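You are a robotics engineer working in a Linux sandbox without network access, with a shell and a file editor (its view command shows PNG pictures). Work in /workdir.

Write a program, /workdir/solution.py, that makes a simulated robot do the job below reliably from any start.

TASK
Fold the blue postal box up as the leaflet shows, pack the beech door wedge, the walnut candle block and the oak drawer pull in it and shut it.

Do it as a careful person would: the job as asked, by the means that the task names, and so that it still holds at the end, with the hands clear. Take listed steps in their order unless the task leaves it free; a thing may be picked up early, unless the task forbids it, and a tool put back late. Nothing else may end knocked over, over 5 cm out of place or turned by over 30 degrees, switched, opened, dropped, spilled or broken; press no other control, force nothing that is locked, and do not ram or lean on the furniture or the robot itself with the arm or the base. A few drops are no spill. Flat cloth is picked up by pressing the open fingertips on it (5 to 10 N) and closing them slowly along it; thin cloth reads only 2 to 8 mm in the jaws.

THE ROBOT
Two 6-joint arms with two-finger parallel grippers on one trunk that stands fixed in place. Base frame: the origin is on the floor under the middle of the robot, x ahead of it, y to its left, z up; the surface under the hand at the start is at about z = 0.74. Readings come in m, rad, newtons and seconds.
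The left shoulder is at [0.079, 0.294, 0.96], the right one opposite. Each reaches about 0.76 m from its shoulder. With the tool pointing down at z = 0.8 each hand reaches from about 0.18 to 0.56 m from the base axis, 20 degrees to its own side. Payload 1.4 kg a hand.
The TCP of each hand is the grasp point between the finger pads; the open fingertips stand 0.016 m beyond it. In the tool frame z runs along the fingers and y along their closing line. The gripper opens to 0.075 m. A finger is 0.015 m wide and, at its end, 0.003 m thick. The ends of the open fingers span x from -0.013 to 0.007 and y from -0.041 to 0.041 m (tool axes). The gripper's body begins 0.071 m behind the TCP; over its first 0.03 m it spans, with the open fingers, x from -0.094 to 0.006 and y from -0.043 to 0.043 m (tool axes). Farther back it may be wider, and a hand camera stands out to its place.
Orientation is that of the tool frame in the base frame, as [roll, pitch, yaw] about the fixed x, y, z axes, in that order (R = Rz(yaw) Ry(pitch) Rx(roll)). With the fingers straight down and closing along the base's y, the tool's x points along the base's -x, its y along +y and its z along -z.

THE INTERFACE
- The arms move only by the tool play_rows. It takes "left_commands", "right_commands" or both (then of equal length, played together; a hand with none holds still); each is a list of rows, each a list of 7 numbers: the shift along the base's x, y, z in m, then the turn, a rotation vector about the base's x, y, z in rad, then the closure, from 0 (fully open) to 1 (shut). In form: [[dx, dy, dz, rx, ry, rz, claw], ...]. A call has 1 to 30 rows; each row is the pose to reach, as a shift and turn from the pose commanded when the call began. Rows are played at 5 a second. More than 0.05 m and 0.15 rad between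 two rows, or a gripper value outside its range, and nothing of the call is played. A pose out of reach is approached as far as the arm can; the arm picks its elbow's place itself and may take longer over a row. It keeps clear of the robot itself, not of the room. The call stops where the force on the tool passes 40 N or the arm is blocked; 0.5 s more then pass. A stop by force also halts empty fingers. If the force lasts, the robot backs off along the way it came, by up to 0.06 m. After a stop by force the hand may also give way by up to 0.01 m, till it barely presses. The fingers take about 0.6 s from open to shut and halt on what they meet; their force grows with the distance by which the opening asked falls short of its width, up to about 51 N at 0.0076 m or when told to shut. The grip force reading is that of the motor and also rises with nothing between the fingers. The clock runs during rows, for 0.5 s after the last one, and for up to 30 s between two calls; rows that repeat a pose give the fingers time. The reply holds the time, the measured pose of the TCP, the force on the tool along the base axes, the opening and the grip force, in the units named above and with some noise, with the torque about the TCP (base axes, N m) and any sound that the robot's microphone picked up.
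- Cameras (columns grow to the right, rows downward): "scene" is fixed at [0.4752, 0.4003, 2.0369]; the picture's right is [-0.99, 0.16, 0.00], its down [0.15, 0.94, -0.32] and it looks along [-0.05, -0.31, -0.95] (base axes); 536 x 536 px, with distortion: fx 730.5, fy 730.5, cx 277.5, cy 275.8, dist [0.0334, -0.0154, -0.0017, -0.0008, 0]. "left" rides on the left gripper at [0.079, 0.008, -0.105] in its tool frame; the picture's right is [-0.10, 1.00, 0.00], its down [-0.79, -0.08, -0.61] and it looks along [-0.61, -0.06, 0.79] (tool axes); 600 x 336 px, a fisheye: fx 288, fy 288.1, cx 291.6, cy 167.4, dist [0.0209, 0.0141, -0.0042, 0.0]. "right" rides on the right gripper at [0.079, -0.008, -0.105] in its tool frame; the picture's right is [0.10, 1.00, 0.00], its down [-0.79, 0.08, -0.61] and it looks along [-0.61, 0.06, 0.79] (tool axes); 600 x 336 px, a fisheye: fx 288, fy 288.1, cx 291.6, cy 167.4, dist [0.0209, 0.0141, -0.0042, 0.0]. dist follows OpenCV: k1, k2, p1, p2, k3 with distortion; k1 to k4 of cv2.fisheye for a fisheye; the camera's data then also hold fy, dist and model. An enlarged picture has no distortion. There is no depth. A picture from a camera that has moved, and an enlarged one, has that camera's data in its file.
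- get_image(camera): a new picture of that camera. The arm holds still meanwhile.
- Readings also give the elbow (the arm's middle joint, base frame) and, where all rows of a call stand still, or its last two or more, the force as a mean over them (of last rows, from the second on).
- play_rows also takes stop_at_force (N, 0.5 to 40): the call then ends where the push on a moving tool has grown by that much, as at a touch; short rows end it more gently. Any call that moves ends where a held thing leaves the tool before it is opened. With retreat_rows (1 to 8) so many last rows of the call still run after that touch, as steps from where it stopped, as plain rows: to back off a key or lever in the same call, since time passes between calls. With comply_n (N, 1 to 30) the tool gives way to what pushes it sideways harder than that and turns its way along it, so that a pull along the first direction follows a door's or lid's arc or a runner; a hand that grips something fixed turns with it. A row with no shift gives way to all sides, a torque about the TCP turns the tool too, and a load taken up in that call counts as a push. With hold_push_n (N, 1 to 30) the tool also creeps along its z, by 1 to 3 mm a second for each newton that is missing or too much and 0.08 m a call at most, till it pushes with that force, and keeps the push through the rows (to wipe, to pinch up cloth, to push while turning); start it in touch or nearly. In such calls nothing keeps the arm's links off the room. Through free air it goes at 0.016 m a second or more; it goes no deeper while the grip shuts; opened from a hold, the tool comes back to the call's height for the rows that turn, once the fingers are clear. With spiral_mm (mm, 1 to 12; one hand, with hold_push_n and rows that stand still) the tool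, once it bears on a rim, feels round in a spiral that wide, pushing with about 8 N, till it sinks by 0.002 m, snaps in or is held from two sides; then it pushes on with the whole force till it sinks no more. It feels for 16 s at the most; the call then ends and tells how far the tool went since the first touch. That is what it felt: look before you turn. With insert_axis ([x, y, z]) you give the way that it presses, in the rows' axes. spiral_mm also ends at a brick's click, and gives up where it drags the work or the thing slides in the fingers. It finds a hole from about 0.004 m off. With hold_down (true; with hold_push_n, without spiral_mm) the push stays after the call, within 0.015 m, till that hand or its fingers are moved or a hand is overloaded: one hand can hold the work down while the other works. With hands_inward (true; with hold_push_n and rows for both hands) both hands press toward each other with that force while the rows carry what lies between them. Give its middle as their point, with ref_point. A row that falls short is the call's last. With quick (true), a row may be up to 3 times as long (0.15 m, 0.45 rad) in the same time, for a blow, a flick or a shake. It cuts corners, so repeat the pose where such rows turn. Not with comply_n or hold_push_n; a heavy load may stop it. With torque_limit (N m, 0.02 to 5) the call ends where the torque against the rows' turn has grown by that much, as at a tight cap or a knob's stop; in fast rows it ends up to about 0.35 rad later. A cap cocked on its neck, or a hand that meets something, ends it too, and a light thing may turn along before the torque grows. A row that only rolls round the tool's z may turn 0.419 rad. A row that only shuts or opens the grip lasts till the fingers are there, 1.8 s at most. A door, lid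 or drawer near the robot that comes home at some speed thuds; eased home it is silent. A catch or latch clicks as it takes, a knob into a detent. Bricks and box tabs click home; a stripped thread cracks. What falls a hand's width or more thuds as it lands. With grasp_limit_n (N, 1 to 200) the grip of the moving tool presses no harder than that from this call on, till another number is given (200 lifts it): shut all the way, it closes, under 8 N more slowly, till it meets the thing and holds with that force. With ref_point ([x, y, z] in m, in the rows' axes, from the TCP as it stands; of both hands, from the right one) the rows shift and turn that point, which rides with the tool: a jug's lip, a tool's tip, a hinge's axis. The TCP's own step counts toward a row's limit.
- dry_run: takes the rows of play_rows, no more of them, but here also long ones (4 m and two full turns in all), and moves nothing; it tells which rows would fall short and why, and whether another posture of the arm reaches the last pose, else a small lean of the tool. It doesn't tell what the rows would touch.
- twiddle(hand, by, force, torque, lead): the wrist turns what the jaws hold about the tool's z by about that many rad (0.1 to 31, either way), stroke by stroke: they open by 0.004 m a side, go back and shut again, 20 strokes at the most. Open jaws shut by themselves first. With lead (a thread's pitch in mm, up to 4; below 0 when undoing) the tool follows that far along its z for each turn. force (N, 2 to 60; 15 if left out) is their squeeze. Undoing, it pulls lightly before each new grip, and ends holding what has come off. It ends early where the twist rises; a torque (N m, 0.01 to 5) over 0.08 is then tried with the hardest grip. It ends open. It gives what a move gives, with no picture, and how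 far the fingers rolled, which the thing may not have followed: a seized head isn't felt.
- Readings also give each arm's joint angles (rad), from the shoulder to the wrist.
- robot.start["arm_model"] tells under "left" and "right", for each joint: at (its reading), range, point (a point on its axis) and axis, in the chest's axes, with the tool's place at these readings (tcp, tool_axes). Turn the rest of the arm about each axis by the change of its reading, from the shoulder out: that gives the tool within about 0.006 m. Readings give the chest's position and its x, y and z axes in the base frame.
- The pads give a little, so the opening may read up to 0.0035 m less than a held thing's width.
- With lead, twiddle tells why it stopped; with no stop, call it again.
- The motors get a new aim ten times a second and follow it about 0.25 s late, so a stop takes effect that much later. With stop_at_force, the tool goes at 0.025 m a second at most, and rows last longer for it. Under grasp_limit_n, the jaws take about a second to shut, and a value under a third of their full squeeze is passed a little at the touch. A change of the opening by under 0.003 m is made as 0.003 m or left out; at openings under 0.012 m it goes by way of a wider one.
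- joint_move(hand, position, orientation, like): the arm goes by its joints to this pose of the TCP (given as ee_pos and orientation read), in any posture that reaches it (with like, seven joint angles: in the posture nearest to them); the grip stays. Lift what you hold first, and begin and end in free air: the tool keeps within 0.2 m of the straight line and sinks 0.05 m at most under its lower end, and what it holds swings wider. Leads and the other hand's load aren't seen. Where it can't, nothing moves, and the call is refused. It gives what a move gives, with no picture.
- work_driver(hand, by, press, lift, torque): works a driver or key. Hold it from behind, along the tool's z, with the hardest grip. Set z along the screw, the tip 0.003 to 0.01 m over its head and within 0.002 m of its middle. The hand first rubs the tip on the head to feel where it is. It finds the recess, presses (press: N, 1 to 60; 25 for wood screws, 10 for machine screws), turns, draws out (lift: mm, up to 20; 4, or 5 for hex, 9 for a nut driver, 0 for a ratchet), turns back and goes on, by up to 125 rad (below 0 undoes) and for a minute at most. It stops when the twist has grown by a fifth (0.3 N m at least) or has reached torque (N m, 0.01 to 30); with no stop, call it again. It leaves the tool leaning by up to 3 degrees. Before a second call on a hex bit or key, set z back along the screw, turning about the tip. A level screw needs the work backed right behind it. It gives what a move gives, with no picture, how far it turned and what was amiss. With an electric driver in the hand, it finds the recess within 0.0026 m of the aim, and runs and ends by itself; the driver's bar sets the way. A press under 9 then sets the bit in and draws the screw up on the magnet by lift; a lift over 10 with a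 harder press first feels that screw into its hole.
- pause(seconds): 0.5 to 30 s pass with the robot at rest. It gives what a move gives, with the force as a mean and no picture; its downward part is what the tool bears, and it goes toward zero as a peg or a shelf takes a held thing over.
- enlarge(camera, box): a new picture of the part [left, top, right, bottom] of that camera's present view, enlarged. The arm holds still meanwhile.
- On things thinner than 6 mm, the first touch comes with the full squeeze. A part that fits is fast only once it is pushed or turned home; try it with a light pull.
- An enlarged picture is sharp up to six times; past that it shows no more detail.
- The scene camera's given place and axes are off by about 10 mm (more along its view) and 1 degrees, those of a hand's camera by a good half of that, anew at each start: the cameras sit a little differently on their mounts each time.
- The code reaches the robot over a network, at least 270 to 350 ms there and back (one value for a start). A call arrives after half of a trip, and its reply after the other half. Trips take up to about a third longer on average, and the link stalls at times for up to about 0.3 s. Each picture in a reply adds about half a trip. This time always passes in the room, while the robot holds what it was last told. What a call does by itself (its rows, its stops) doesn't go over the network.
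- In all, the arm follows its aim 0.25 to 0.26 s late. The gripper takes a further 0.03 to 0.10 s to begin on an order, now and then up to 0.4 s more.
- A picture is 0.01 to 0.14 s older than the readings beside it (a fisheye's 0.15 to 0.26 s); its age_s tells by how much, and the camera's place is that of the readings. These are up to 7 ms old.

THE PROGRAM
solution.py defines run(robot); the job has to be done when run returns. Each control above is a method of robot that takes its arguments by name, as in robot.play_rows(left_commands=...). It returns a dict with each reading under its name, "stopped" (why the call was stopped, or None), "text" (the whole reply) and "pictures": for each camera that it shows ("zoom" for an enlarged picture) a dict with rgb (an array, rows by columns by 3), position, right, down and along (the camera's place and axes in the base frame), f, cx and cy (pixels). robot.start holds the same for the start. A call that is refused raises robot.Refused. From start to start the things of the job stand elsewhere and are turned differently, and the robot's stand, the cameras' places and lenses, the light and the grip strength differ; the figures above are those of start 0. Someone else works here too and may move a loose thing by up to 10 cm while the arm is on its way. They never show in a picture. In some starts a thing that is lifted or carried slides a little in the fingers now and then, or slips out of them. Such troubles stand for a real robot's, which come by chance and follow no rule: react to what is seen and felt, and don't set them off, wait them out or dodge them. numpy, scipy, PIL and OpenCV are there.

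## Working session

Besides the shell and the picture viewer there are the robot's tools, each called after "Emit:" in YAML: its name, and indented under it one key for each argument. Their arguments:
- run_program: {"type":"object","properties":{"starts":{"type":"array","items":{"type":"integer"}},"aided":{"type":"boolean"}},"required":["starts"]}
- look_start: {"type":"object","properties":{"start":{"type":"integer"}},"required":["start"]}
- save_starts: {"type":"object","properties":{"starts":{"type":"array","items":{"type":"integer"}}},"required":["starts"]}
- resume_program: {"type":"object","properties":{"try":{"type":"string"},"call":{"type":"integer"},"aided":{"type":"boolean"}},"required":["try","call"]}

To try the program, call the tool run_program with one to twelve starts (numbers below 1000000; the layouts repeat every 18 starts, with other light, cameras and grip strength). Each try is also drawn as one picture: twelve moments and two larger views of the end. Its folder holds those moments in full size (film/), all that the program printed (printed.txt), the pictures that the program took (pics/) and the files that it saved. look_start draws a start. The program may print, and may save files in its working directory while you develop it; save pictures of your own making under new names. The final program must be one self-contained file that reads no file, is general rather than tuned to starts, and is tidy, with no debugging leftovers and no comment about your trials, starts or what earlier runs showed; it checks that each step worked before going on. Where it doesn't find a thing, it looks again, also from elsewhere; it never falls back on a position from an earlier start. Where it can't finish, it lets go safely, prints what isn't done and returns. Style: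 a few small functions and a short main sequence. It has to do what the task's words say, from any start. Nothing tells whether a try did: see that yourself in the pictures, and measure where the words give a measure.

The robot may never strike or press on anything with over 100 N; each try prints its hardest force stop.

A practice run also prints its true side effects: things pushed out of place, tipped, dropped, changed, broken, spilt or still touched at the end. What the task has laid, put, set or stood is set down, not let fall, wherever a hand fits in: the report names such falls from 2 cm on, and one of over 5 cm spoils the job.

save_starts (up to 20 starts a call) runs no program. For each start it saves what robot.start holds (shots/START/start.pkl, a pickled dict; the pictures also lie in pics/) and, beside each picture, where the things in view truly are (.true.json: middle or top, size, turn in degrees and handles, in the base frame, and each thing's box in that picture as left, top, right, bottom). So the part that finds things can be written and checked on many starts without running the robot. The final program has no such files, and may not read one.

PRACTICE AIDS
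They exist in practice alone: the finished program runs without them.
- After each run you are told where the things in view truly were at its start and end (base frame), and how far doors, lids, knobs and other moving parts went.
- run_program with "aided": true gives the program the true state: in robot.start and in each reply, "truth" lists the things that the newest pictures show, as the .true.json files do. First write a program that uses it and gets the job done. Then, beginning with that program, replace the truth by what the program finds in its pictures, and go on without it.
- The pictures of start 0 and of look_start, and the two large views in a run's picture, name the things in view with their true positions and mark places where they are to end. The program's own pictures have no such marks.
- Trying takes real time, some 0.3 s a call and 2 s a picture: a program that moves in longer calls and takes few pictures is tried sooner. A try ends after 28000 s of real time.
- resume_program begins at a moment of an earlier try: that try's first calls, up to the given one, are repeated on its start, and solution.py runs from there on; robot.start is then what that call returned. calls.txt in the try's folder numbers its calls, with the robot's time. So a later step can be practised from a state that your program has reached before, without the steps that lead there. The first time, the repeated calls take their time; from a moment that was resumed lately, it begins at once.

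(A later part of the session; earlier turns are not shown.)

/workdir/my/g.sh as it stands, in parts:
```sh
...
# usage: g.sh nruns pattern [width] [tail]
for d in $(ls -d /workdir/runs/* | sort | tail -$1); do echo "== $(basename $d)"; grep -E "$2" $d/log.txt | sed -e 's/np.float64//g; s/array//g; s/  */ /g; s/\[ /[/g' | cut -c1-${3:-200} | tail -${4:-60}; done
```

```bash
cd /workdir; cat src/l_pack.py src/m_lid.py
```

```text
# ---------------------------------------------------------------- packing

GRIP_AT = {"beech": (-0.015, -0.032, 0.005), "walnut": (0, 0.012, -0.012), "oak": (0, 0.028, -0.028)}
TOPS = {"beech": [(-0.03, 0, 0.026), (0, 0, 0.019), (0.03, 0, 0.011)], "walnut": [(0, 0, 0.025)],
        "oak": [(0, 0, 0.028), (0.028, 0, 0.028), (-0.028, 0, 0.028)]}
SLOTS = {"oak": (-0.051, -0.002), "beech": (0.044, -0.002), "walnut": (-0.006, 0.035)}      # in the box, or mirrored
ROOM = np.array([[-0.07, -0.062], [0.07, 0.074]])       # the part of the floor that the wings and the flap leave free
Carry = namedtuple("Carry", "room arm grip mirror slot")


def item_turns(name):
    return np.arange(0, 2 * np.pi, np.pi / 2 if name == "walnut" else np.pi)


def item_grips(name):
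    """Poses of the fingertips in an item's frame, and what speaks against each."""
    grips, costs = [], []
    for yaw, along, pitch, roll in product(item_turns(name), GRIP_AT[name], rad(np.arange(-50, 51, 10)), rad([0, 10, -10])):
        R = about(2, yaw) @ about(0, roll) @ about(1, pitch) @ upright(0.0)
        at = along * (heading(yaw) if name == "walnut" else X) + R[:, 2] * [0.012, 0.012, 0]
        grips.append(pose(R, at + (0.004 + corner_drop(R) + 0.02 * abs(roll)) * Z))
        costs.append(0.006 * pitch ** 2 + 0.03 * abs(roll) + 0.1 * abs(along - GRIP_AT[name][0]))
    return np.array(grips), np.array(costs)


def jaws_for(bench, name):
    """The opening with which the fingers go down beside an item: narrower in the box."""
    return min(SIZES[name][1] + (0.012 if in_box(bench, bench.items[name]) else 0.026), JAW)


def in_box(bench, T):
    return (np.abs(apply(inv(bench.box.T), T[:3, 3])[:2]) < 0.085).all()


def best_carry(bench, name, box):
    """The arm, the grip and the item's place in a box that leave the most room."""
    T, (grips, costs) = bench.items[name], item_grips(name)
    contents = [grown(item_block(other, box.T @ at), -0.006) for other, at in bench.packed.items()]
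    things, panels, best = bench.things(name) + contents, box.blocks(), Carry(-1, None, None, None, None)
    for arm in bench.hands.arms:
        def room(poses, width):
            return elbow_room(arm, np.array(poses), width, 0 * Z, things, panels)[3].min(0)
        picking = np.minimum(room([raised(T @ grips, height) for height in (0, 0.05, 0.08)], jaws_for(bench, name)), 0.01)
        able = np.argsort(costs - picking)[:120]
        for mirror, yaw in product(bench.mirrors, item_turns(name)):
            slot = pose(about(2, yaw + np.pi / 2), [mirror * SLOTS[name][0], SLOTS[name][1], CARD])
            down = box.T @ slot @ grips[able]
            score = np.minimum(picking[able], room([down, raised(down, 0.07)], SIZES[name][1] + 0.008)) - costs[able]
            if score.max() > best.room:
                best = Carry(score.max(), arm, grips[able[score.argmax()]], mirror, slot)
    return best


def refit(bench, name, views, span=(0.018, 0.018, 0.3)):
    """Finds an item more exactly near its known place; tells whether it is there."""
    T, matches = fit_item(views, name, place_of(bench.items[name]), span)
    log("refit", name, (place_of(T) - place_of(bench.items[name])) * [1e3, 1e3, 57], np.round(matches, 2))
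    if max(matches) > 0.4:
        bench.items[name] = raised(T, CARD * in_box(bench, T))
    return max(matches) > 0.4


def close_view(bench, name):
    return bench.scene_view(apply(bench.items[name], 2 * item_corners(name)))


def lies_in_box(bench, name):
    """Looks for an item all over the box's floor."""
    view = bench.scene_view(apply(bench.box.T, bench.box.corners(["floor", "side+", "side-"])))
    T, (match,) = fit_item([view], name, place_of(bench.box.T), [0.078, 0.078, np.pi], bench.contents())
    log("in box", name, match)
    if match > 0.5 and in_box(bench, T):
        bench.items[name] = raised(T, CARD)
    return name in bench.items


def find_item(bench, name):
    """Looks for an item where it was, then in the box and over the whole table, at last with the hands' cameras."""
    if name in bench.items and refit(bench, name, [close_view(bench, name)]):
        return
    bench.items.pop(name, None)
    bench.stand_by()
    if lies_in_box(bench, name) or spot(bench, name, bench.scene_view()):
        return
    for arm, yaw in product(bench.hands.arms, (np.pi, 0.0)):
        T = pose(leaning(yaw, np.pi, 0.4), [0.48, 0.6 * arm.foot[1], TABLE + 0.2])
        bench.travel({arm: T, bench.hands.other(arm): standby(bench.hands.other(arm))})
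        if spot(bench, name, bench.hand_view(arm)):
            return
    raise Failed(f"the {name} piece isn't to be seen")


def holds_item(arm):
    return arm.width > 0.012


def pick_up(bench, name, carry):
    """Takes an item from where a close look shows it; tells whether the hand has it."""
    hands, arm, before = bench.hands, carry.arm, bench.items[name]
    bench.travel({arm: raised(before @ carry.grip, 0.06), hands.other(arm): standby(hands.other(arm))}, {arm: jaws_for(bench, name)})
    if not refit(bench, name, [bench.hand_view(arm), close_view(bench, name)]):
        return False
    T = bench.items[name] @ carry.grip
    hands.line(arm, [raised(T, 0.035), raised(T, 0.01), T], 0.07)
    hands.grip(arm, 0, grasp_limit_n=35)
    hands.line(arm, [raised(T, 0.08)], 0.1)
    log("  held", arm.width * 1e3)
    return holds_item(arm)


def set_down(bench, arm, T):
    """Lowers what the hand holds till it stands, and lets go."""
    hands = bench.hands
    hands.line(arm, [raised(T, 0.034)], 0.08)
    hands.settle(arm, raised(T, 0.034), 0.0015, 2)
    hands.line(arm, [raised(T, 0.004), raised(T, -0.004)], 0.05)
    hands.grip(arm, arm.width + 0.011, grasp_limit_n=200)
    hands.line(arm, [raised(T, 0.07)], 0.1)


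def put_in(bench, name, carry):
    """Carries the item in the hand to its place in the box."""
    arm, came_from = carry.arm, bench.items.pop(name)
    ends = np.outer([-1, 1], X) * (SIZES[name][0] / 2 - 0.015) + 0.014 * Z
    arm.load = np.c_[apply(inv(carry.grip), np.linspace(*ends, 4)), np.full(4, 0.02)]
    try:
        bench.travel({arm: raised(bench.box.T @ carry.slot @ carry.grip, 0.07)})
        bench.look(arm)
        if holds_item(arm):
            set_down(bench, arm, bench.box.T @ carry.slot @ carry.grip)
            bench.items[name], bench.mirrors = bench.box.T @ carry.slot, [carry.mirror]
    except Failed:
        bench.travel({arm: raised(came_from @ carry.grip, 0.08)})
        set_down(bench, arm, came_from @ carry.grip)
        raise
    finally:
        arm.load = Arm.load


def draw_near(bench, name):
    """Presses a fingertip on an item that lies too far off, and slides it nearer."""
    hands, T = bench.hands, bench.items[name]
    things, panels = bench.things(name), bench.box.blocks()
    shifts = np.array([far * heading(way) for far in (0.04, 0.08, 0.12, 0.16, 0.2) for way in rad(np.arange(90, 271, 15))])
    ways = apply(T, item_corners(name)) + np.multiply.outer(np.linspace(0, 1, 7), shifts)[:, :, None]
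    clear = gaps((ways, 0), things + panels).min(-1)
    free = (clear >= np.minimum(clear[0], np.linspace(0, 0.03, 7)[:, None]) - 0.001).all(0) & (inside(bench.table, ways[-1]).min(-1) > 0)
    far = np.min([np.linalg.norm((T[:3, 3] + shifts - arm.foot)[:, :2], axis=1) for arm in hands.arms], 0)
    shift = shifts[np.argmin(np.maximum(far, 0.48) + 0.1 * np.linalg.norm(shifts, axis=1) + ~free)]
    R = leaning(*rad(list(product(range(0, 360, 20), range(120, 241, 15), (20, 35, 45, 52, 58, 63)))).T)
    downs = pose(R[:, None], apply(T, TOPS[name]) + corner_drop(R)[:, None, None] * Z).reshape(-1, 4, 4)
    rooms = np.array([elbow_room(arm, np.stack([raised(downs, 0.04), downs, pose(p=shift) @ downs]), 0, -5 * Z, things, panels)[3].min(0)
                      for arm in hands.arms])
    side, best = np.unravel_index((np.minimum(rooms, 0.01) - 0.005 * downs[:, 2, 2] - 0.002 * bench.rng.random(rooms.shape)).argmax(), rooms.shape)
    log("draw", name, shift, rooms[side, best], np.round(downs[best, :3, 2], 2))
    if rooms[side, best] < -0.006:
        raise Failed(f"the {name} piece is out of reach")
    arm, down = hands.arms[side], downs[best]
    bench.travel({arm: raised(down, 0.04), hands.other(arm): standby(hands.other(arm))}, {arm: 0})
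    if refit(bench, name, [bench.hand_view(arm), close_view(bench, name)]):
        down = bench.items[name] @ inv(T) @ down
        hands.line(arm, [raised(down, 0.006), down, down, down], 0.06, push=np.outer([0, -1, -4, -5], Z))
        hands.line(arm, [down, pose(p=shift) @ down], 0.06, push=2 * unit(shift) - 5 * Z)
        hands.line(arm, [arm.tip(), raised(arm.tip(), 0.06)], 0.1)
        bench.items[name] = pose(p=shift) @ bench.items[name]


def make_reachable(bench, name, room):
    """Slides the box to where a hand can take an item to it, or else draws the item nearer."""
    places, costs = bench.places()
    for k in np.argsort(costs + 0.004 * bench.rng.random(len(costs)))[:200:8]:
        if best_carry(bench, name, Box(places[k], bench.box.angles)).room > max(room + 0.003, -0.002):
            return slide(bench, places[k])
    draw_near(bench, name)


def pack(bench, name):
    """Puts an item in the box; if it slips on the way or comes to lie badly, it is taken anew."""
    for _ in range(8):
        find_item(bench, name)
        T = inv(bench.box.T) @ bench.items[name]
        corners = apply(T, item_corners(name))[:, :2]
        if (corners > ROOM[0]).all() and (corners < ROOM[1]).all():
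            bench.packed[name] = T
            del bench.items[name]
            return
        carry = best_carry(bench, name, bench.box)
        log("carry", name, carry.room, carry.arm.side, carry.mirror, np.round(carry.grip[:3, 3] * 1e3), np.round(carry.grip[:3, 2], 2))
        if carry.room < -0.005:
            make_reachable(bench, name, carry.room)
        elif pick_up(bench, name, carry):
            put_in(bench, name, carry)
    raise Failed(f"the {name} piece doesn't get into the box")


def pack_all(bench):
    for name in SLOTS:
        if name not in bench.packed:
            pack(bench, name)


# ---------------------------------------------------------------- the back wall and the lid

SHUT = {"back": rad(88), "lid": rad(93), "flap": rad(86), "wing+": rad(92), "wing-": rad(92)}


class Closer:
    """The hand that takes the lid over, leaning back; places are those of its front finger, from the back wall's crease."""

    def __init__(self, yaw, pitch, along):
        self.R, self.along, self.cost = leaning(yaw, 0, rad(31)) @ about(1, pitch), along, abs(pitch) / 150 + abs(along) / 30

    def stroke(self, box, points, widths=0, pushes=(0, 0, 0)):
        return stroke(box.crease("back"), self.R, np.array(points) + self.along * Y + corner_drop(self.R) * Z, widths, pushes, 0.07, -X)

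    def lifting(self, box, angles, width, back=0, pull=0):
        """The jaws stand astride the flap and take the lid's end up."""
        angles, back = np.broadcast_arrays(np.atleast_1d(angles), back)
        R = about(1, -0.6 * angles) @ self.R
        points = arc(0.204, angles, self.along) - R[:, :, 2] * (0.018 + back[:, None])
        return stroke(box.crease("back"), R, points, width, arc(pull, angles + 0.6), 0.08)

    def freeing(self, box):
        return self.lifting(box, rad(32), 0.036, [0, 0, 0, 0.045])

    def raising(self, box):
        """From behind the lid's end to the back wall, which it pushes upright."""
        points = np.array([[235, 0, 75], [200, 0, 70], [150, 0, 110], [95, 0, 150], [45, 0, 150], [20, 0, 100], [3, 0, 45], [3, 0, 45]]) / 1e3
        return self.stroke(box, points, 0, np.outer([0, 0, 1, 1, 1.5, 2.5, 4, 4], -X))

    def leaving(self, box):
        return self.stroke(box, np.array([[30, 0, 70], [80, 0, 120], [150, 0, 140], [175, 0, 165]]) / 1e3)

    def pushing(self, box, angles, offset=0):
        """Behind the lid, with the back wall and the lid together bent so far."""
        angles = np.atleast_1d(angles)
        r = np.interp(angles, rad([45, 75, 100, 135, 145, 180]), [0.158, 0.138, 0.135, 0.074, 0.061, 0.058])
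        points = arc(0.051, np.minimum(angles, np.pi / 2)) + arc(r, angles) + arc(0.004, angles - np.pi / 2)
        return self.stroke(box, points - np.outer(np.interp(angles, rad([45, 75]), [0.018, 0]), Z) + offset,
                           np.interp(angles, rad([100, 135]), [0, 0.073]), arc(np.interp(angles, rad([110, 135]), [1.5, 0]), angles + np.pi / 2))

    def on_lid(self, box, x, z, pushes=(0, 0, 0)):
        """The front finger is on the lid, and the other one behind the back wall."""
        return self.stroke(box, [x, 0, z], 0.073, pushes)


CLOSERS = [Closer(*how) for how in product((np.pi / 2, -np.pi / 2), rad([0, 15, -15, 30, -30]), (0, 0.03, -0.03))]


def back_task(box):
    holds = presses([[u, v, CARD] for v in (0.02, -0.01) for u in (0, 0.025, -0.025)])
    start = box.angles["back"]
    return Task([Work([c.lifting(box, start, 0.036, 0.05), c.lifting(box, [start, rad(35), rad(68)], 0.02), c.freeing(box),
                       c.raising(box), c.leaving(box)], holds, -HOLD * Z, c.cost, c) for c in CLOSERS], family("back"), [{"back": a} for a in rad([30, 60, 90])], 0.003)


def raise_back(bench):
    """Takes the lid's end up by the flap, then pushes the back wall upright."""
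    plan = bench.plan(back_task(bench.box))
    arm, closer = plan.arm, plan.work.how
    bench.begin(plan)
    box, start = bench.box, bench.box.angles["back"]
    bench.expect("back", rad(32), rad(-2), rad(50))
    bench.do(arm, closer.lifting(box, start, 0.036, [0.025, 0]), hold=HOLD)
    bench.hands.grip(arm, 0)
    bench.do(arm, closer.lifting(box, np.linspace(start, rad(68), 8)[1:], 0, pull=2), hold=HOLD)
    bench.do(arm, closer.lifting(box, rad([60, 50, 40, 32]), 0), hold=HOLD)
    bench.do(arm, closer.freeing(box), hold=HOLD)
    bench.look(arm)
    if bench.box.angles["back"] < rad(22):
        raise Failed("the back wall doesn't come up")
    bench.expect("back", rad(40), rad(20), rad(60))
    bench.do(arm, closer.raising(bench.box), hold=HOLD)
    bench.do(arm, closer.leaving(bench.box), hold=HOLD)
    bench.end(plan)


def tucking(box, R, along, x, z, push=0):
    """The upper finger of the hand that leans out over the front wall, in the frame of that wall's crease."""
    return stroke(box.crease("front"), R, np.array([x, along, z]) + corner_drop(R) * Z, 0.01, -push * X, 0.08, -X)


def shut_task(box):
    turns = [leaning(yaw, 0, lean) @ about(1, pitch) for lean, pitch, yaw in product(rad([40, 32]), rad([0, 15, -15, 30, -30]), rad([90, -90]))]
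    holds = np.array([tucking(box, R, along, -0.006, 0.0535).poses[0] for along in (0, 0.025, -0.025) for R in turns])
    return Task([Work([c.pushing(box, box.angles["back"] + box.angles["lid"], [0.04, 0, 0]), c.pushing(box, rad([75, 100, 120, 135, 156, 180]))],
                      holds, -HOLD * Z, c.cost, c) for c in CLOSERS],
                family("back"), [{"back": a, "lid": b} for a, b in rad([[60, 0], [90, 0], [90, 22], [90, 45]])], 0.003)


def lower_lid(bench, plan, tuck):
    """Takes the lid over till the flap hangs just before the front wall; gives how much higher the hand has to aim."""
    box, arm, closer, tucker = bench.box, plan.arm, plan.work.how, bench.hands.other(plan.arm)
    start = box.angles["back"] + box.angles["lid"]
    for angles in np.array_split(np.linspace(start, rad(135), 10), 4):
        bench.do(arm, closer.pushing(box, angles), hold=HOLD)
    offset = np.zeros(3)
    for k, point in enumerate(np.array([[-47, 0, 96], [-48, 0, 86], [-50, 0, 81.5]]) / 1e3):
        if k == 1:
            bench.do(tucker, chain(tuck(-0.006, 0.0535), tuck(-0.003, 0.06), tuck(0.03, 0.075), tuck(0.045, 0.095)))
        bench.do(arm, closer.on_lid(box, *(point + offset)[::2]), hold=HOLD * (k == 0))
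        offset += 0.7 * (point - bench.place(arm, "back", -1)) * [1, 0, 1]
    return offset[2]


def tuck_flap(bench, plan, tuck, offset):
    """One hand pushes the flap in behind the front wall, while the other one presses the lid down."""
    box, arm, closer, tucker = bench.box, plan.arm, plan.work.how, bench.hands.other(plan.arm)
    for x, z, push in ((0.01, 0.093, 1), (-0.005, 0.085, 3), (-0.013, 0.083, 3.5), (-0.014, 0.083, 4)):
        bench.do_both({tucker: tuck(x, z, push), arm: closer.on_lid(box, -0.061, 0.0815 + offset, -X)})
        offset += 0.6 * (0.0815 - bench.place(arm, "back", -1)[2])
    for low, z, press in ((0.072, 0.077, 1), (0.061, 0.072, 2), (0.061, 0.066, 5), (0.061, 0.063, 8), (0.061, 0.063, 11)):
        bench.do_both({tucker: tuck(-0.013, low, 4), arm: closer.on_lid(box, -0.061, z + offset, -X - press * Z)})
        if bench.place(arm, "back", -1)[2] < 0.066:
            break
    bench.do_both({tucker: tuck(0.01, 0.08), arm: closer.on_lid(box, -0.059, 0.063 + offset, -X - press * Z)})
    bench.do(tucker, tuck(0.04, 0.11))
    bench.do(arm, closer.on_lid(box, -0.059, 0.054, -14 * Z))
    bench.hands.wait(5)
    bench.do(arm, chain(closer.on_lid(box, -0.055, 0.065), closer.on_lid(box, -0.02, 0.13)))


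def shut_lid(bench):
    plan = bench.plan(shut_task(bench.box))
    bench.begin(plan, 0.01)
    hold = inv(bench.box.crease("front")) @ plan.hold
    tuck = partial(tucking, bench.box, hold[:3, :3], hold[1, 3])
    bench.guesses = [SHUT] + [{"back": a, "lid": b} for a in rad(np.arange(40, 68, 2)) for b in rad(np.arange(30, 60, 2.5))]
    tuck_flap(bench, plan, tuck, lower_lid(bench, plan, tuck))
    bench.box = bench.box.folded({name: SHUT[name] for name in ("back", "lid")})
    bench.look(bench.hands.other(plan.arm))
    if bench.box.angles["back"] + bench.box.angles["lid"] < rad(172):
        raise Failed("the lid doesn't stay shut")
```

```bash
cd /workdir; sed -e 's/np.float64//g; s/array//g; s/  */ /g; s/\[ /[/g' runs/055_start0/log.txt | cut -c1-190 | grep -v route | tail -75
```

```text
[14 25s] sight 125 100 0.100
[16 29s] sight 312 155 0.093
[18 34s] sight 207 121 0.114
[20 38s] sight 110 95 0.163
[22 42s] sight 236 117 0.143
[24 49s] sight 262 203 0.112
[26 53s] sight 213 153 0.140
[28 58s] sight 120 103 0.077
[30 62s] sight 102 100 0.094
[32 67s] sight 170 131 0.124
[34 70s] sight 273 147 0.116
[36 74s] sight 229 144 0.104
[38 80s] sight 334 209 0.132
[38 80s] fit 39.879 155 [0.311 -0.058 2.646] 2.691
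[39 80s] leaflet [0.559 -0.25 -2.47 ] 1.507
[39 80s] item beech [0.31 0.06 0.05]
[40 80s] spot beech [0.625 0.149 2.304] 0.834
[40 80s] item walnut [0.42 0.14 0.09]
[41 80s] spot walnut [0.509 0.232 -0.131] 0.902
[41 80s] item oak [0.43 0.07 0. ]
[42 80s] spot oak [0.584 -0.029 -0.288] 0.776
[43 80s] look share 0.60 moved 0 
[43 80s] G [9.681 10.573 -0.921] {'beech': ([1., 1., -0.]), 'walnut': ([-1., -0., 0.]), 'oak': ([1., -1., -180.])}
[43 80s] CHECKPOINT 0 call 43 real 120 box=(325, -53, 152.0, 0)
[43 80s] STEP 1 folding the side walls up
[43 80s] plan ['side-'] 0.020 right p[-99. -40. 58.] cam 90 lean 0 to -180
[47 90s] look share 0.40 0.1s moved 2 err 1.4 0.2 0.1 | 
[48 95s] at [-97 -36 -6] off [5 4 -8] w72 box=(325, -54, 152.0, 0)
[49 98s] at [-89 -36 5] off [11 4 -8] w58 front=1 side-=6 box=(320, -52, 153.0, 0)
[50 101s] at [-100 -42 29] off [-1 -2 1] w75 front=0 box=(319, -51, 153.0, 0)
[53 101s] look share 0.35 0.7s moved 6 err 0.2 -0.6 0.1 | 
[54 107s] at [-100 -37 -5] off [3 3 -6] w69 side-=7 box=(321, -52, 152.0, 0)
[55 111s] at [-90 -37 11] off [5 3 -9] w57 side-=44 box=(314, -50, 153.0, 0)
[56 114s] at [-86 -37 9] off [-16 3 2] w48 side-=38 box=(305, -47, 154.0, 0)
[58 130s] at [-103 -40 30] off [-1 0 2] w75 side-=17 box=(303, -47, 154.0, 0)
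[61 130s] look share 0.27 0.8s moved 20 err 0.6 -0.3 0.0 | 
[62 137s] at [-97 -37 -4] off [3 3 -6] w71 side-=18 box=(305, -47, 154.0, 0)
[63 140s] at [-88 -36 11] off [4 4 -9] w54 side-=60 box=(299, -46, 154.0, 0)
[64 143s] at [-84 -37 9] off [-14 3 2] w45 side-=56 box=(290, -43, 155.0, 0)
[66 160s] at [-103 -40 27] off [-1 0 -1] w75 side-=27 box=(288, -43, 155.0, 0)
[69 160s] look share 0.23 0.6s moved 20 err 0.5 0.5 -0.1 | 
[70 166s] at [-92 -37 -5] off [4 3 -6] w70 side-=28 box=(289, -43, 155.0, 0)
[71 170s] at [-81 -37 9] off [5 3 -10] w45 side-=86 box=(288, -43, 155.0, 0)
[72 172s] at [-69 -39 2] off [-1 1 -6] w16 side-=124
[74 189s] at [-100 -39 28] off [-1 1 0] w73 side-=74 box=(287, -43, 155.0, 0)
[77 189s] look share 0.25 0.6s moved 1 err 0.1 0.5 0.2 | 
[78 194s] at [-60 -37 -4] off [6 3 -5] w58 side-=81 box=(288, -43, 155.0, 0)
[79 198s] at [-51 -37 3] off [0 3 -5] w43 side-=135 backE-=-1 frontE-=-1
[81 213s] at [-72 -41 28] off [-2 -1 0] w74 side-=81 box=(286, -42, 155.0, 0)
[84 213s] look share 0.30 0.3s moved 3 err 0.9 1.0 0.1 | 
[85 217s] plan ['side+'] -1 
[85 217s] SLIDE from [0.271 -0.047 154.5 ] to [0.36 0. 178.502]
[85 217s] plan ['floor'] 0.020 left p[-92. -40. 84.] cam -90 lean 0 to -180
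[89 224s] look share 0.36 0.1s moved 1 err 0.9 0.5 0.1 | 
[96 237s] look share 0.55 0.1s moved 4 err 0.5 0.3 0.2 | box=(377, 9, 179.0, 0)
[96 237s] slid [-3.839 -3.453 -0.047]
[96 237s] plan ['side+'] 0.020 right p[99. 40. 58.] cam 90 lean 0 to -180
[99 244s] look share 0.65 0.1s moved 2 err 1.6 -2.1 0.2 | 
[100 248s] at [106 49 -4] off [4 9 -5] w63 box=(374, 9, 179.0, 0)
[101 251s] at [101 49 8] off [1 9 -6] w62 side+=26 box=(375, 9, 179.0, 0)
[102 254s] at [109 39 29] off [0 -1 1] w75 side+=7
[104 254s] look share 0.65 0.5s moved 4 err 1.2 0.8 0.2 | 
[105 259s] at [107 49 -3] off [5 9 -4] w63 box=(373, 9, 179.0, 0)
[106 262s] at [98 49 13] off [3 9 -7] w56 side+=48 box=(374, 9, 179.0, 0)
[107 266s] at [111 39 27] off [0 -1 -1] w75 side+=20 box=(373, 9, 179.0, 0)
[109 266s] look share 0.64 0.5s moved 2 err 1.4 1.4 0.2 | 
[110 271s] at [105 48 -3] off [5 8 -5] w62 side+=21 box=(372, 9, 179.0, 0)
[111 276s] at [95 48 11] off [25 8 4] w47 side+=64 side-=80 box=(375, 9, 179.0, 0)
[113 293s] at [115 37 27] off [2 -3 -1] w75 side+=34 box=(377, 9, 180.0, 0)
[115 293s] look share 0.65 0.4s moved 5 err 2.0 1.6 0.1 | 
[116 298s] at [94 43 -4] off [1 3 -5] w61 side+=42 box=(375, 9, 180.0, 0)
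[117 302s] at [69 43 2] off [3 3 -6] w18 side+=132
[119 319s] at [99 40 28] off [1 0 0] w74 side+=80 box=(375, 8, 180.0, 0)
[121 319s] look share 0.66 0.3s moved 3 err 2.3 1.2 0.2 | 
[122 322s] CHECKPOINT 1 call 122 real 484 side+=80 side-=80 backE-=-1 frontE-=-1? box=(375, 8, 180.0, 0)
```

```bash
cd /workdir; for s in 1 7; do echo == $s; sed -n '/STEP 1/,$p' runs/055_start$s/log.txt | sed -e 's/np.float64//g; s/array//g; s/  */ /g; s/\[ /[/g' | cut -c1-170 | grep -v "route\|look share"; done
```

```text
== 1
[45 82s] STEP 1 folding the side walls up
[45 82s] plan ['side+'] 0.019 right p[99. -0. 58.] cam 90 lean 0 to -180
[49 96s] at [99 3 -4] off [-3 3 -6] w67 box=(380, -141, 101.0, 0)
[50 99s] at [91 2 7] off [-9 2 -7] w63 side+=23 box=(381, -149, 101.0, 0)
[51 102s] at [100 -1 30] off [1 -1 2] w75 side+=6 box=(383, -156, 100.0, 0)
[54 107s] at [100 5 -3] off [-2 5 -4] w71 box=(383, -155, 100.0, 0)
[55 111s] at [90 3 14] off [-5 3 -7] w57 side+=42 box=(384, -164, 100.0, 0)
[56 114s] at [89 4 14] off [18 4 7] w53 side+=45 box=(385, -166, 100.0, 0)
[58 131s] at [105 0 28] off [2 0 0] w75 side+=21 box=(385, -167, 100.0, 0)
[61 135s] at [96 2 -3] off [-3 2 -4] w72 side+=22
[62 139s] at [87 2 15] off [-4 2 -5] w55 side+=72
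[63 142s] at [102 0 28] off [2 0 0] w75 side+=34
[66 147s] at [93 5 -2] off [0 5 -4] w66 box=(385, -165, 100.0, 0)
[67 150s] at [79 6 10] off [-3 6 -8] w44 side+=92 box=(385, -166, 100.0, 0)
[68 153s] at [67 5 4] off [1 5 -4] w18 side+=133
[70 169s] at [99 2 27] off [2 2 -1] w73 side+=82
[73 172s] plan ['side-'] 0.020 right p[-99. -0. 58.] cam 90 lean 0 to -180
[77 179s] TEXT ['stopped in row 8 (right hand): the force on the tool passed its limit at 40 N (the readings are from after the stop); the commanded pose is now the measu
[77 179s] at [-109 5 2] off [-6 5 0] w73 
[78 182s] at [-97 5 8] off [4 5 -5] w57 
[79 185s] at [-108 -2 27] off [-1 -2 -1] w75 
[80 186s] joint_move right
[83 190s] TEXT ['stopped in row 8 (right hand): the force on the tool passed its limit at 40 N (the readings are from after the stop); the commanded pose is now the measu
[83 190s] at [-105 6 1] off [-3 6 0] w70 box=(386, -168, 100.0, 0)
[84 193s] at [-100 6 10] off [1 6 -3] w64 side-=27 box=(385, -167, 100.0, 0)
[85 196s] at [-106 -2 25] off [0 -2 -3] w75 side-=8
[86 197s] joint_move right
[89 202s] at [-103 7 -1] off [-1 7 -3] w70 box=(386, -169, 100.0, 0)
[90 205s] at [-94 7 16] off [1 7 -4] w61 side-=55
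[91 209s] at [-105 -1 28] off [0 -1 0] w75 side-=24
[94 213s] at [-98 6 -1] off [0 6 -3] w67 box=(386, -170, 100.0, 0)
[95 217s] at [-89 6 13] off [0 6 -6] w51 side+=81 side-=73 box=(386, -168, 100.0, 0)
[96 219s] at [-89 6 11] off [-17 6 5] w43 side-=67 box=(384, -160, 101.0, 0)
[98 236s] at [-109 -2 26] off [-1 -2 -2] w74 side-=36 box=(384, -159, 101.0, 0)
[101 240s] at [-90 5 -2] off [3 5 -3] w62 side-=46 box=(384, -160, 101.0, 0)
[102 245s] at [-68 3 5] off [-2 3 -3] w19 side-=136 backE-=-2 frontE-=-2
[104 261s] at [-97 0 29] off [0 0 1] w74 side-=81 backE-=-1 frontE-=-1 box=(385, -160, 101.0, 0)
[107 264s] CHECKPOINT 1 call 107 real 392 side+=81 side-=81 backE-=-1 frontE-=-1 box=(385, -160, 101.0, 0)
== 7
[43 76s] STEP 1 folding the side walls up
[43 76s] plan ['side+'] 0.020 right p[99. -40. 58.] cam 90 lean 0 to -180
[47 90s] at [105 -32 -1] off [3 8 -2] w65 box=(404, -182, 156.0, 0)
[48 93s] at [102 -33 10] off [2 7 -3] w60 side+=26
[49 96s] at [113 -40 28] off [2 0 0] w75 side+=7
[52 100s] at [106 -33 -1] off [4 7 -2] w64 box=(403, -181, 156.0, 0)
[53 104s] at [98 -33 15] off [3 7 -5] w56 side+=49
[54 108s] at [113 -40 28] off [1 0 0] w75 side+=21
[57 112s] at [103 -31 -1] off [4 9 -3] w61 box=(402, -181, 156.0, 0)
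[58 118s] at [97 -31 13] off [28 9 6] w44 side+=61 box=(405, -183, 155.0, 0)
[60 135s] at [117 -41 28] off [1 -1 0] w75 side+=32 box=(406, -184, 155.0, 0)
[63 138s] TEXT ['stopped in row 8 (right hand): the force on the tool passed its limit at 40 N (the readings are from after the stop); the commanded pose is now the measu
[63 138s] at [99 -35 2] off [4 5 0] w68 box=(405, -183, 155.0, 0)
[64 142s] at [81 -35 11] off [-2 5 -7] w43 side+=91
[65 145s] at [70 -36 4] off [2 4 -3] w14 side+=134
[67 161s] at [103 -40 25] off [2 0 -3] w74 side+=80
[68 162s] joint_move right
[71 165s] plan ['side-'] 0.020 right p[-99. -0. 58.] cam 90 lean 0 to -180
[73 169s] joint_move left
[76 174s] at [-98 3 -4] off [4 3 -5] w68 box=(406, -184, 155.0, 0)
[77 176s] at [-87 4 6] off [13 4 -7] w62 side+=79 side-=22 box=(396, -180, 156.0, 0)
[78 180s] at [-99 -1 27] off [-4 -1 -1] w75 side-=5 box=(393, -178, 156.0, 0)
[81 184s] at [-101 0 -3] off [2 0 -4] w67 side-=6 box=(394, -178, 156.0, 0)
[82 188s] at [-89 3 11] off [6 3 -9] w57 side-=43 box=(388, -176, 156.0, 0)
[83 190s] at [-82 2 8] off [-12 2 1] w47 side-=39 box=(375, -172, 157.0, 0)
[85 207s] at [-100 -1 29] off [-2 -1 1] w75 side-=17 box=(373, -171, 157.0, 0)
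[88 212s] at [-98 4 -2] off [2 4 -4] w68 side-=18 box=(374, -171, 157.0, 0)
[89 215s] at [-82 5 11] off [10 5 -9] w52 front=1 side+=78 side-=56 box=(362, -167, 157.0, 0)
[90 218s] at [-77 4 9] off [-12 4 0] w45 side-=55 box=(354, -164, 158.0, 0)
[92 235s] at [-96 2 27] off [-1 2 -1] w75 side-=28 box=(352, -162, 158.0, 0)
[94 235s] LOOK share 0.54 0.5s moved 27 err 0.9 0.9 -0.1 side-:+37 | 
[95 239s] at [-93 3 -3] off [3 3 -4] w67 front=0 side-=30 box=(353, -163, 158.0, 0)
[96 243s] at [-77 5 10] off [9 5 -9] w46 side-=88
[97 245s] at [-63 5 3] off [0 5 -5] w18 side-=125 box=(350, -161, 158.0, 0)
[99 262s] at [-94 0 28] off [-1 0 0] w74 side-=74
[102 267s] at [-60 1 -2] off [6 1 -3] w58 side-=84 box=(352, -162, 158.0, 0)
[103 270s] at [-51 3 5] off [0 3 -3] w42 side-=135 backE-=-2 frontE-=-2 box=(351, -161, 158.0, 0)
[105 286s] at [-72 1 30] off [-2 1 2] w74 side-=80 backE-=-1 frontE-=-1 box=(346, -158, 158.0, 0)
[108 288s] CHECKPOINT 1 call 108 real 441 side+=78 side-=80 backE-=-1 frontE-=-1 box=(346, -158, 158.0, 0)
```

```bash
cd /workdir; for s in 12; do echo == $s; sed -n '/STEP 1/,$p' runs/055_start$s/log.txt | sed -e 's/np.float64//g; s/array//g; s/  */ /g; s/\[ /[/g' | cut -c1-150 | grep -v "route\|look share" | head -80; done
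```

```text
== 12
[83 160s] STEP 1 folding the side walls up
[83 160s] plan ['side+'] 0.016 right p[99. -40. 61.] cam 90 lean 30 to 90
[87 175s] at [109 -31 -3] off [7 9 -8] w60 
[88 180s] at [116 -41 30] off [-1 -1 -1] w75 box=(515, -245, 163.0, 0)
[91 185s] at [110 -32 -4] off [8 8 -8] w60 
[92 190s] at [119 -41 30] off [2 -1 -1] w75 box=(511, -243, 164.0, 0)
[95 195s] at [109 -32 -3] off [7 8 -7] w61 
[96 200s] at [116 -41 31] off [-1 -1 0] w75 box=(507, -241, 165.0, 0)
[99 205s] at [110 -31 -3] off [8 9 -7] w59 
[100 210s] at [119 -39 31] off [1 1 0] w75 side+=1 box=(503, -239, 166.0, 0)
[103 215s] at [110 -28 -4] off [7 12 -8] w60 
[104 220s] at [116 -40 30] off [-1 0 -1] w75 side+=0 box=(499, -236, 166.0, 0)
[107 225s] at [110 -29 -3] off [7 11 -8] w60 
[108 230s] at [117 -39 29] off [0 1 -2] w75 box=(495, -233, 167.0, 0)
[111 233s] TEXT ['stopped in row 5 (right hand): the force on the tool passed its limit at 40 N (the readings are from after the stop); the commanded 
[111 233s] at [113 -37 5] off [11 3 0] w74 
[112 236s] at [102 -33 10] off [2 7 -6] w59 
[113 239s] at [113 -42 30] off [1 -2 -1] w75 box=(493, -232, 167.0, 0)
[114 240s] joint_move right
[117 244s] plan ['side+'] 0.017 right p[99. -0. 60.] cam 90 lean 15 to 90
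[119 247s] joint_move left
[122 252s] at [108 7 -3] off [6 7 -6] w60 side+=1
[123 257s] at [117 0 29] off [1 0 0] w75 side+=2 box=(489, -230, 168.0, 0)
[126 262s] at [110 8 -4] off [8 8 -7] w58 box=(488, -230, 168.0, 0)
[127 267s] at [119 1 28] off [0 1 -1] w75 side+=4 box=(484, -227, 168.0, 0)
[130 272s] at [109 7 -4] off [6 7 -7] w60 
[131 277s] at [117 1 28] off [1 1 -2] w75 side+=2 box=(481, -225, 168.0, 0)
[134 281s] at [109 7 -3] off [7 7 -6] w58 box=(480, -225, 168.0, 0)
[135 286s] at [117 0 30] off [0 0 1] w75 side+=3 box=(477, -223, 169.0, 0)
[138 291s] at [111 8 -3] off [8 8 -6] w58 
[139 296s] at [120 1 28] off [1 1 -2] w75 side+=4 box=(473, -221, 169.0, 0)
[142 300s] at [109 7 -3] off [7 7 -6] w59 
[143 306s] at [117 -1 28] off [-1 -1 -2] w75 side+=3 box=(467, -218, 170.0, 0)
[146 310s] at [107 7 -1] off [5 7 -4] w60 
[147 315s] at [115 0 29] off [1 0 -1] w74 side+=2 box=(464, -216, 170.0, 0)
[150 318s] plan ['side-'] 0.020 right p[-99. 40. 58.] cam 90 lean 0 to -180
[154 326s] at [-98 38 -8] off [5 -2 -9] w67 box=(465, -216, 170.0, 0)
[155 328s] at [-75 38 2] off [25 -2 -12] w64 front=1 side-=20 box=(444, -211, 170.0, 0)
[156 332s] at [-80 41 27] off [1 1 -1] w75 side-=4 box=(443, -211, 170.0, 0)
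[159 336s] at [-97 36 -7] off [6 -4 -8] w68 box=(444, -211, 170.0, 0)
[160 339s] at [-76 36 2] off [24 -4 -11] w64 side-=22 box=(424, -207, 170.0, 0)
[161 342s] at [-83 42 27] off [-1 2 -1] w75 side-=5 box=(423, -207, 170.0, 0)
[164 347s] at [-99 38 -5] off [3 -2 -6] w68 side-=6 box=(424, -207, 170.0, 0)
[165 351s] TEXT ['stopped in row 14 (right hand): the arm was blocked (hand on something outside); the commanded pose is now the measured one']
[165 351s] at [-90 38 16] off [6 -2 -5] w56 side-=21 box=(409, -204, 170.0, 0)
[166 354s] TEXT ['stopped in row 10 (right hand): the arm was blocked (hand on something outside); the commanded pose is now the measured one']
[166 354s] at [-72 36 4] off [-1 -4 -3] w13 front=0 side-=18 box=(409, -203, 170.0, 0)
[168 371s] at [-98 40 21] off [7 0 -7] w75 
[169 372s] joint_move right
[172 377s] at [-96 38 -6] off [4 -2 -7] w67 
[173 381s] TEXT ['stopped in row 14 (right hand): the arm was blocked (hand on something outside); the commanded pose is now the measured one']
[173 381s] at [-89 37 14] off [3 -3 -5] w52 side-=56 box=(397, -201, 170.0, 0)
[174 384s] TEXT ['stopped in row 9 (right hand): the arm was blocked (hand on something outside); the commanded pose is now the measured one']
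[174 384s] at [-73 35 5] off [-2 -5 -2] w13 side-=27 box=(389, -199, 170.0, 0)
[176 401s] at [-97 38 20] off [9 -2 -8] w75 side-=26 box=(389, -199, 171.0, 0)
[177 402s] joint_move right
[180 407s] at [-95 36 -4] off [2 -4 -6] w64 side-=27 box=(390, -199, 170.0, 0)
[181 411s] at [-73 34 7] off [14 -6 -11] w48 front=1 side-=67 box=(372, -196, 172.0, 0)
[182 413s] at [-61 33 7] off [-1 -7 -2] w41 front=0 side-=64 box=(353, -193, 172.0, 0)
[184 430s] at [-81 40 28] off [-1 0 0] w73 side-=34 box=(349, -191, 172.0, 0)
[187 433s] TEXT ['stopped in row 6 (right hand): the force on the tool passed its limit at 40 N (the readings are from after the stop); the commanded 
[187 433s] at [-94 40 0] off [0 0 -2] w73 
[188 437s] at [-67 37 6] off [15 -3 -12] w44 front=1 side-=92 box=(344, -190, 172.0, 0)
[189 440s] at [-51 36 0] off [6 -4 -9] w25 side-=116 box=(337, -188, 172.0, 0)
[191 457s] at [-76 38 28] off [1 -2 0] w73 front=0 side-=72 box=(333, -186, 172.0, 0)
[192 458s] joint_move right
[195 463s] at [-59 39 -4] off [8 -1 -5] w58 side-=80
[196 466s] at [-49 38 3] off [3 -2 -5] w41 side-=135 backE-=-1 frontE-=-2 box=(332, -186, 172.0, 0)
[198 482s] at [-66 41 27] off [-1 1 -1] w75 side-=80 frontE-=-1 box=(326, -183, 172.0, 0)
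[201 485s] plan ['side+'] -1 
[201 485s] SLIDE from [0.325 -0.18 172.592] to [0.44 -0.21 172.592]
[201 485s] plan ['floor'] 0.020 right p[-92. 40. 84.] cam 90 lean 0 to -180
[203 488s] joint_move left
[212 501s] slid [-4.653 -0.861 -0.091]
[212 501s] plan ['side+'] 0.018 right p[99. -40. 58.] cam 90 lean 0 to -180
[216 510s] at [105 -37 -3] off [3 3 -4] w63 side-=80
[217 512s] at [102 -37 8] off [2 3 -6] w59 side+=27 box=(447, -213, 172.0, 0)
[218 515s] at [112 -41 27] off [1 -1 -1] w75 side+=8 box=(446, -212, 172.0, 0)
[221 520s] at [106 -35 -2] off [4 5 -3] w61 
[222 526s] at [96 -34 13] off [24 6 6] w47 side+=48 box=(452, -214, 171.0, 0)
```

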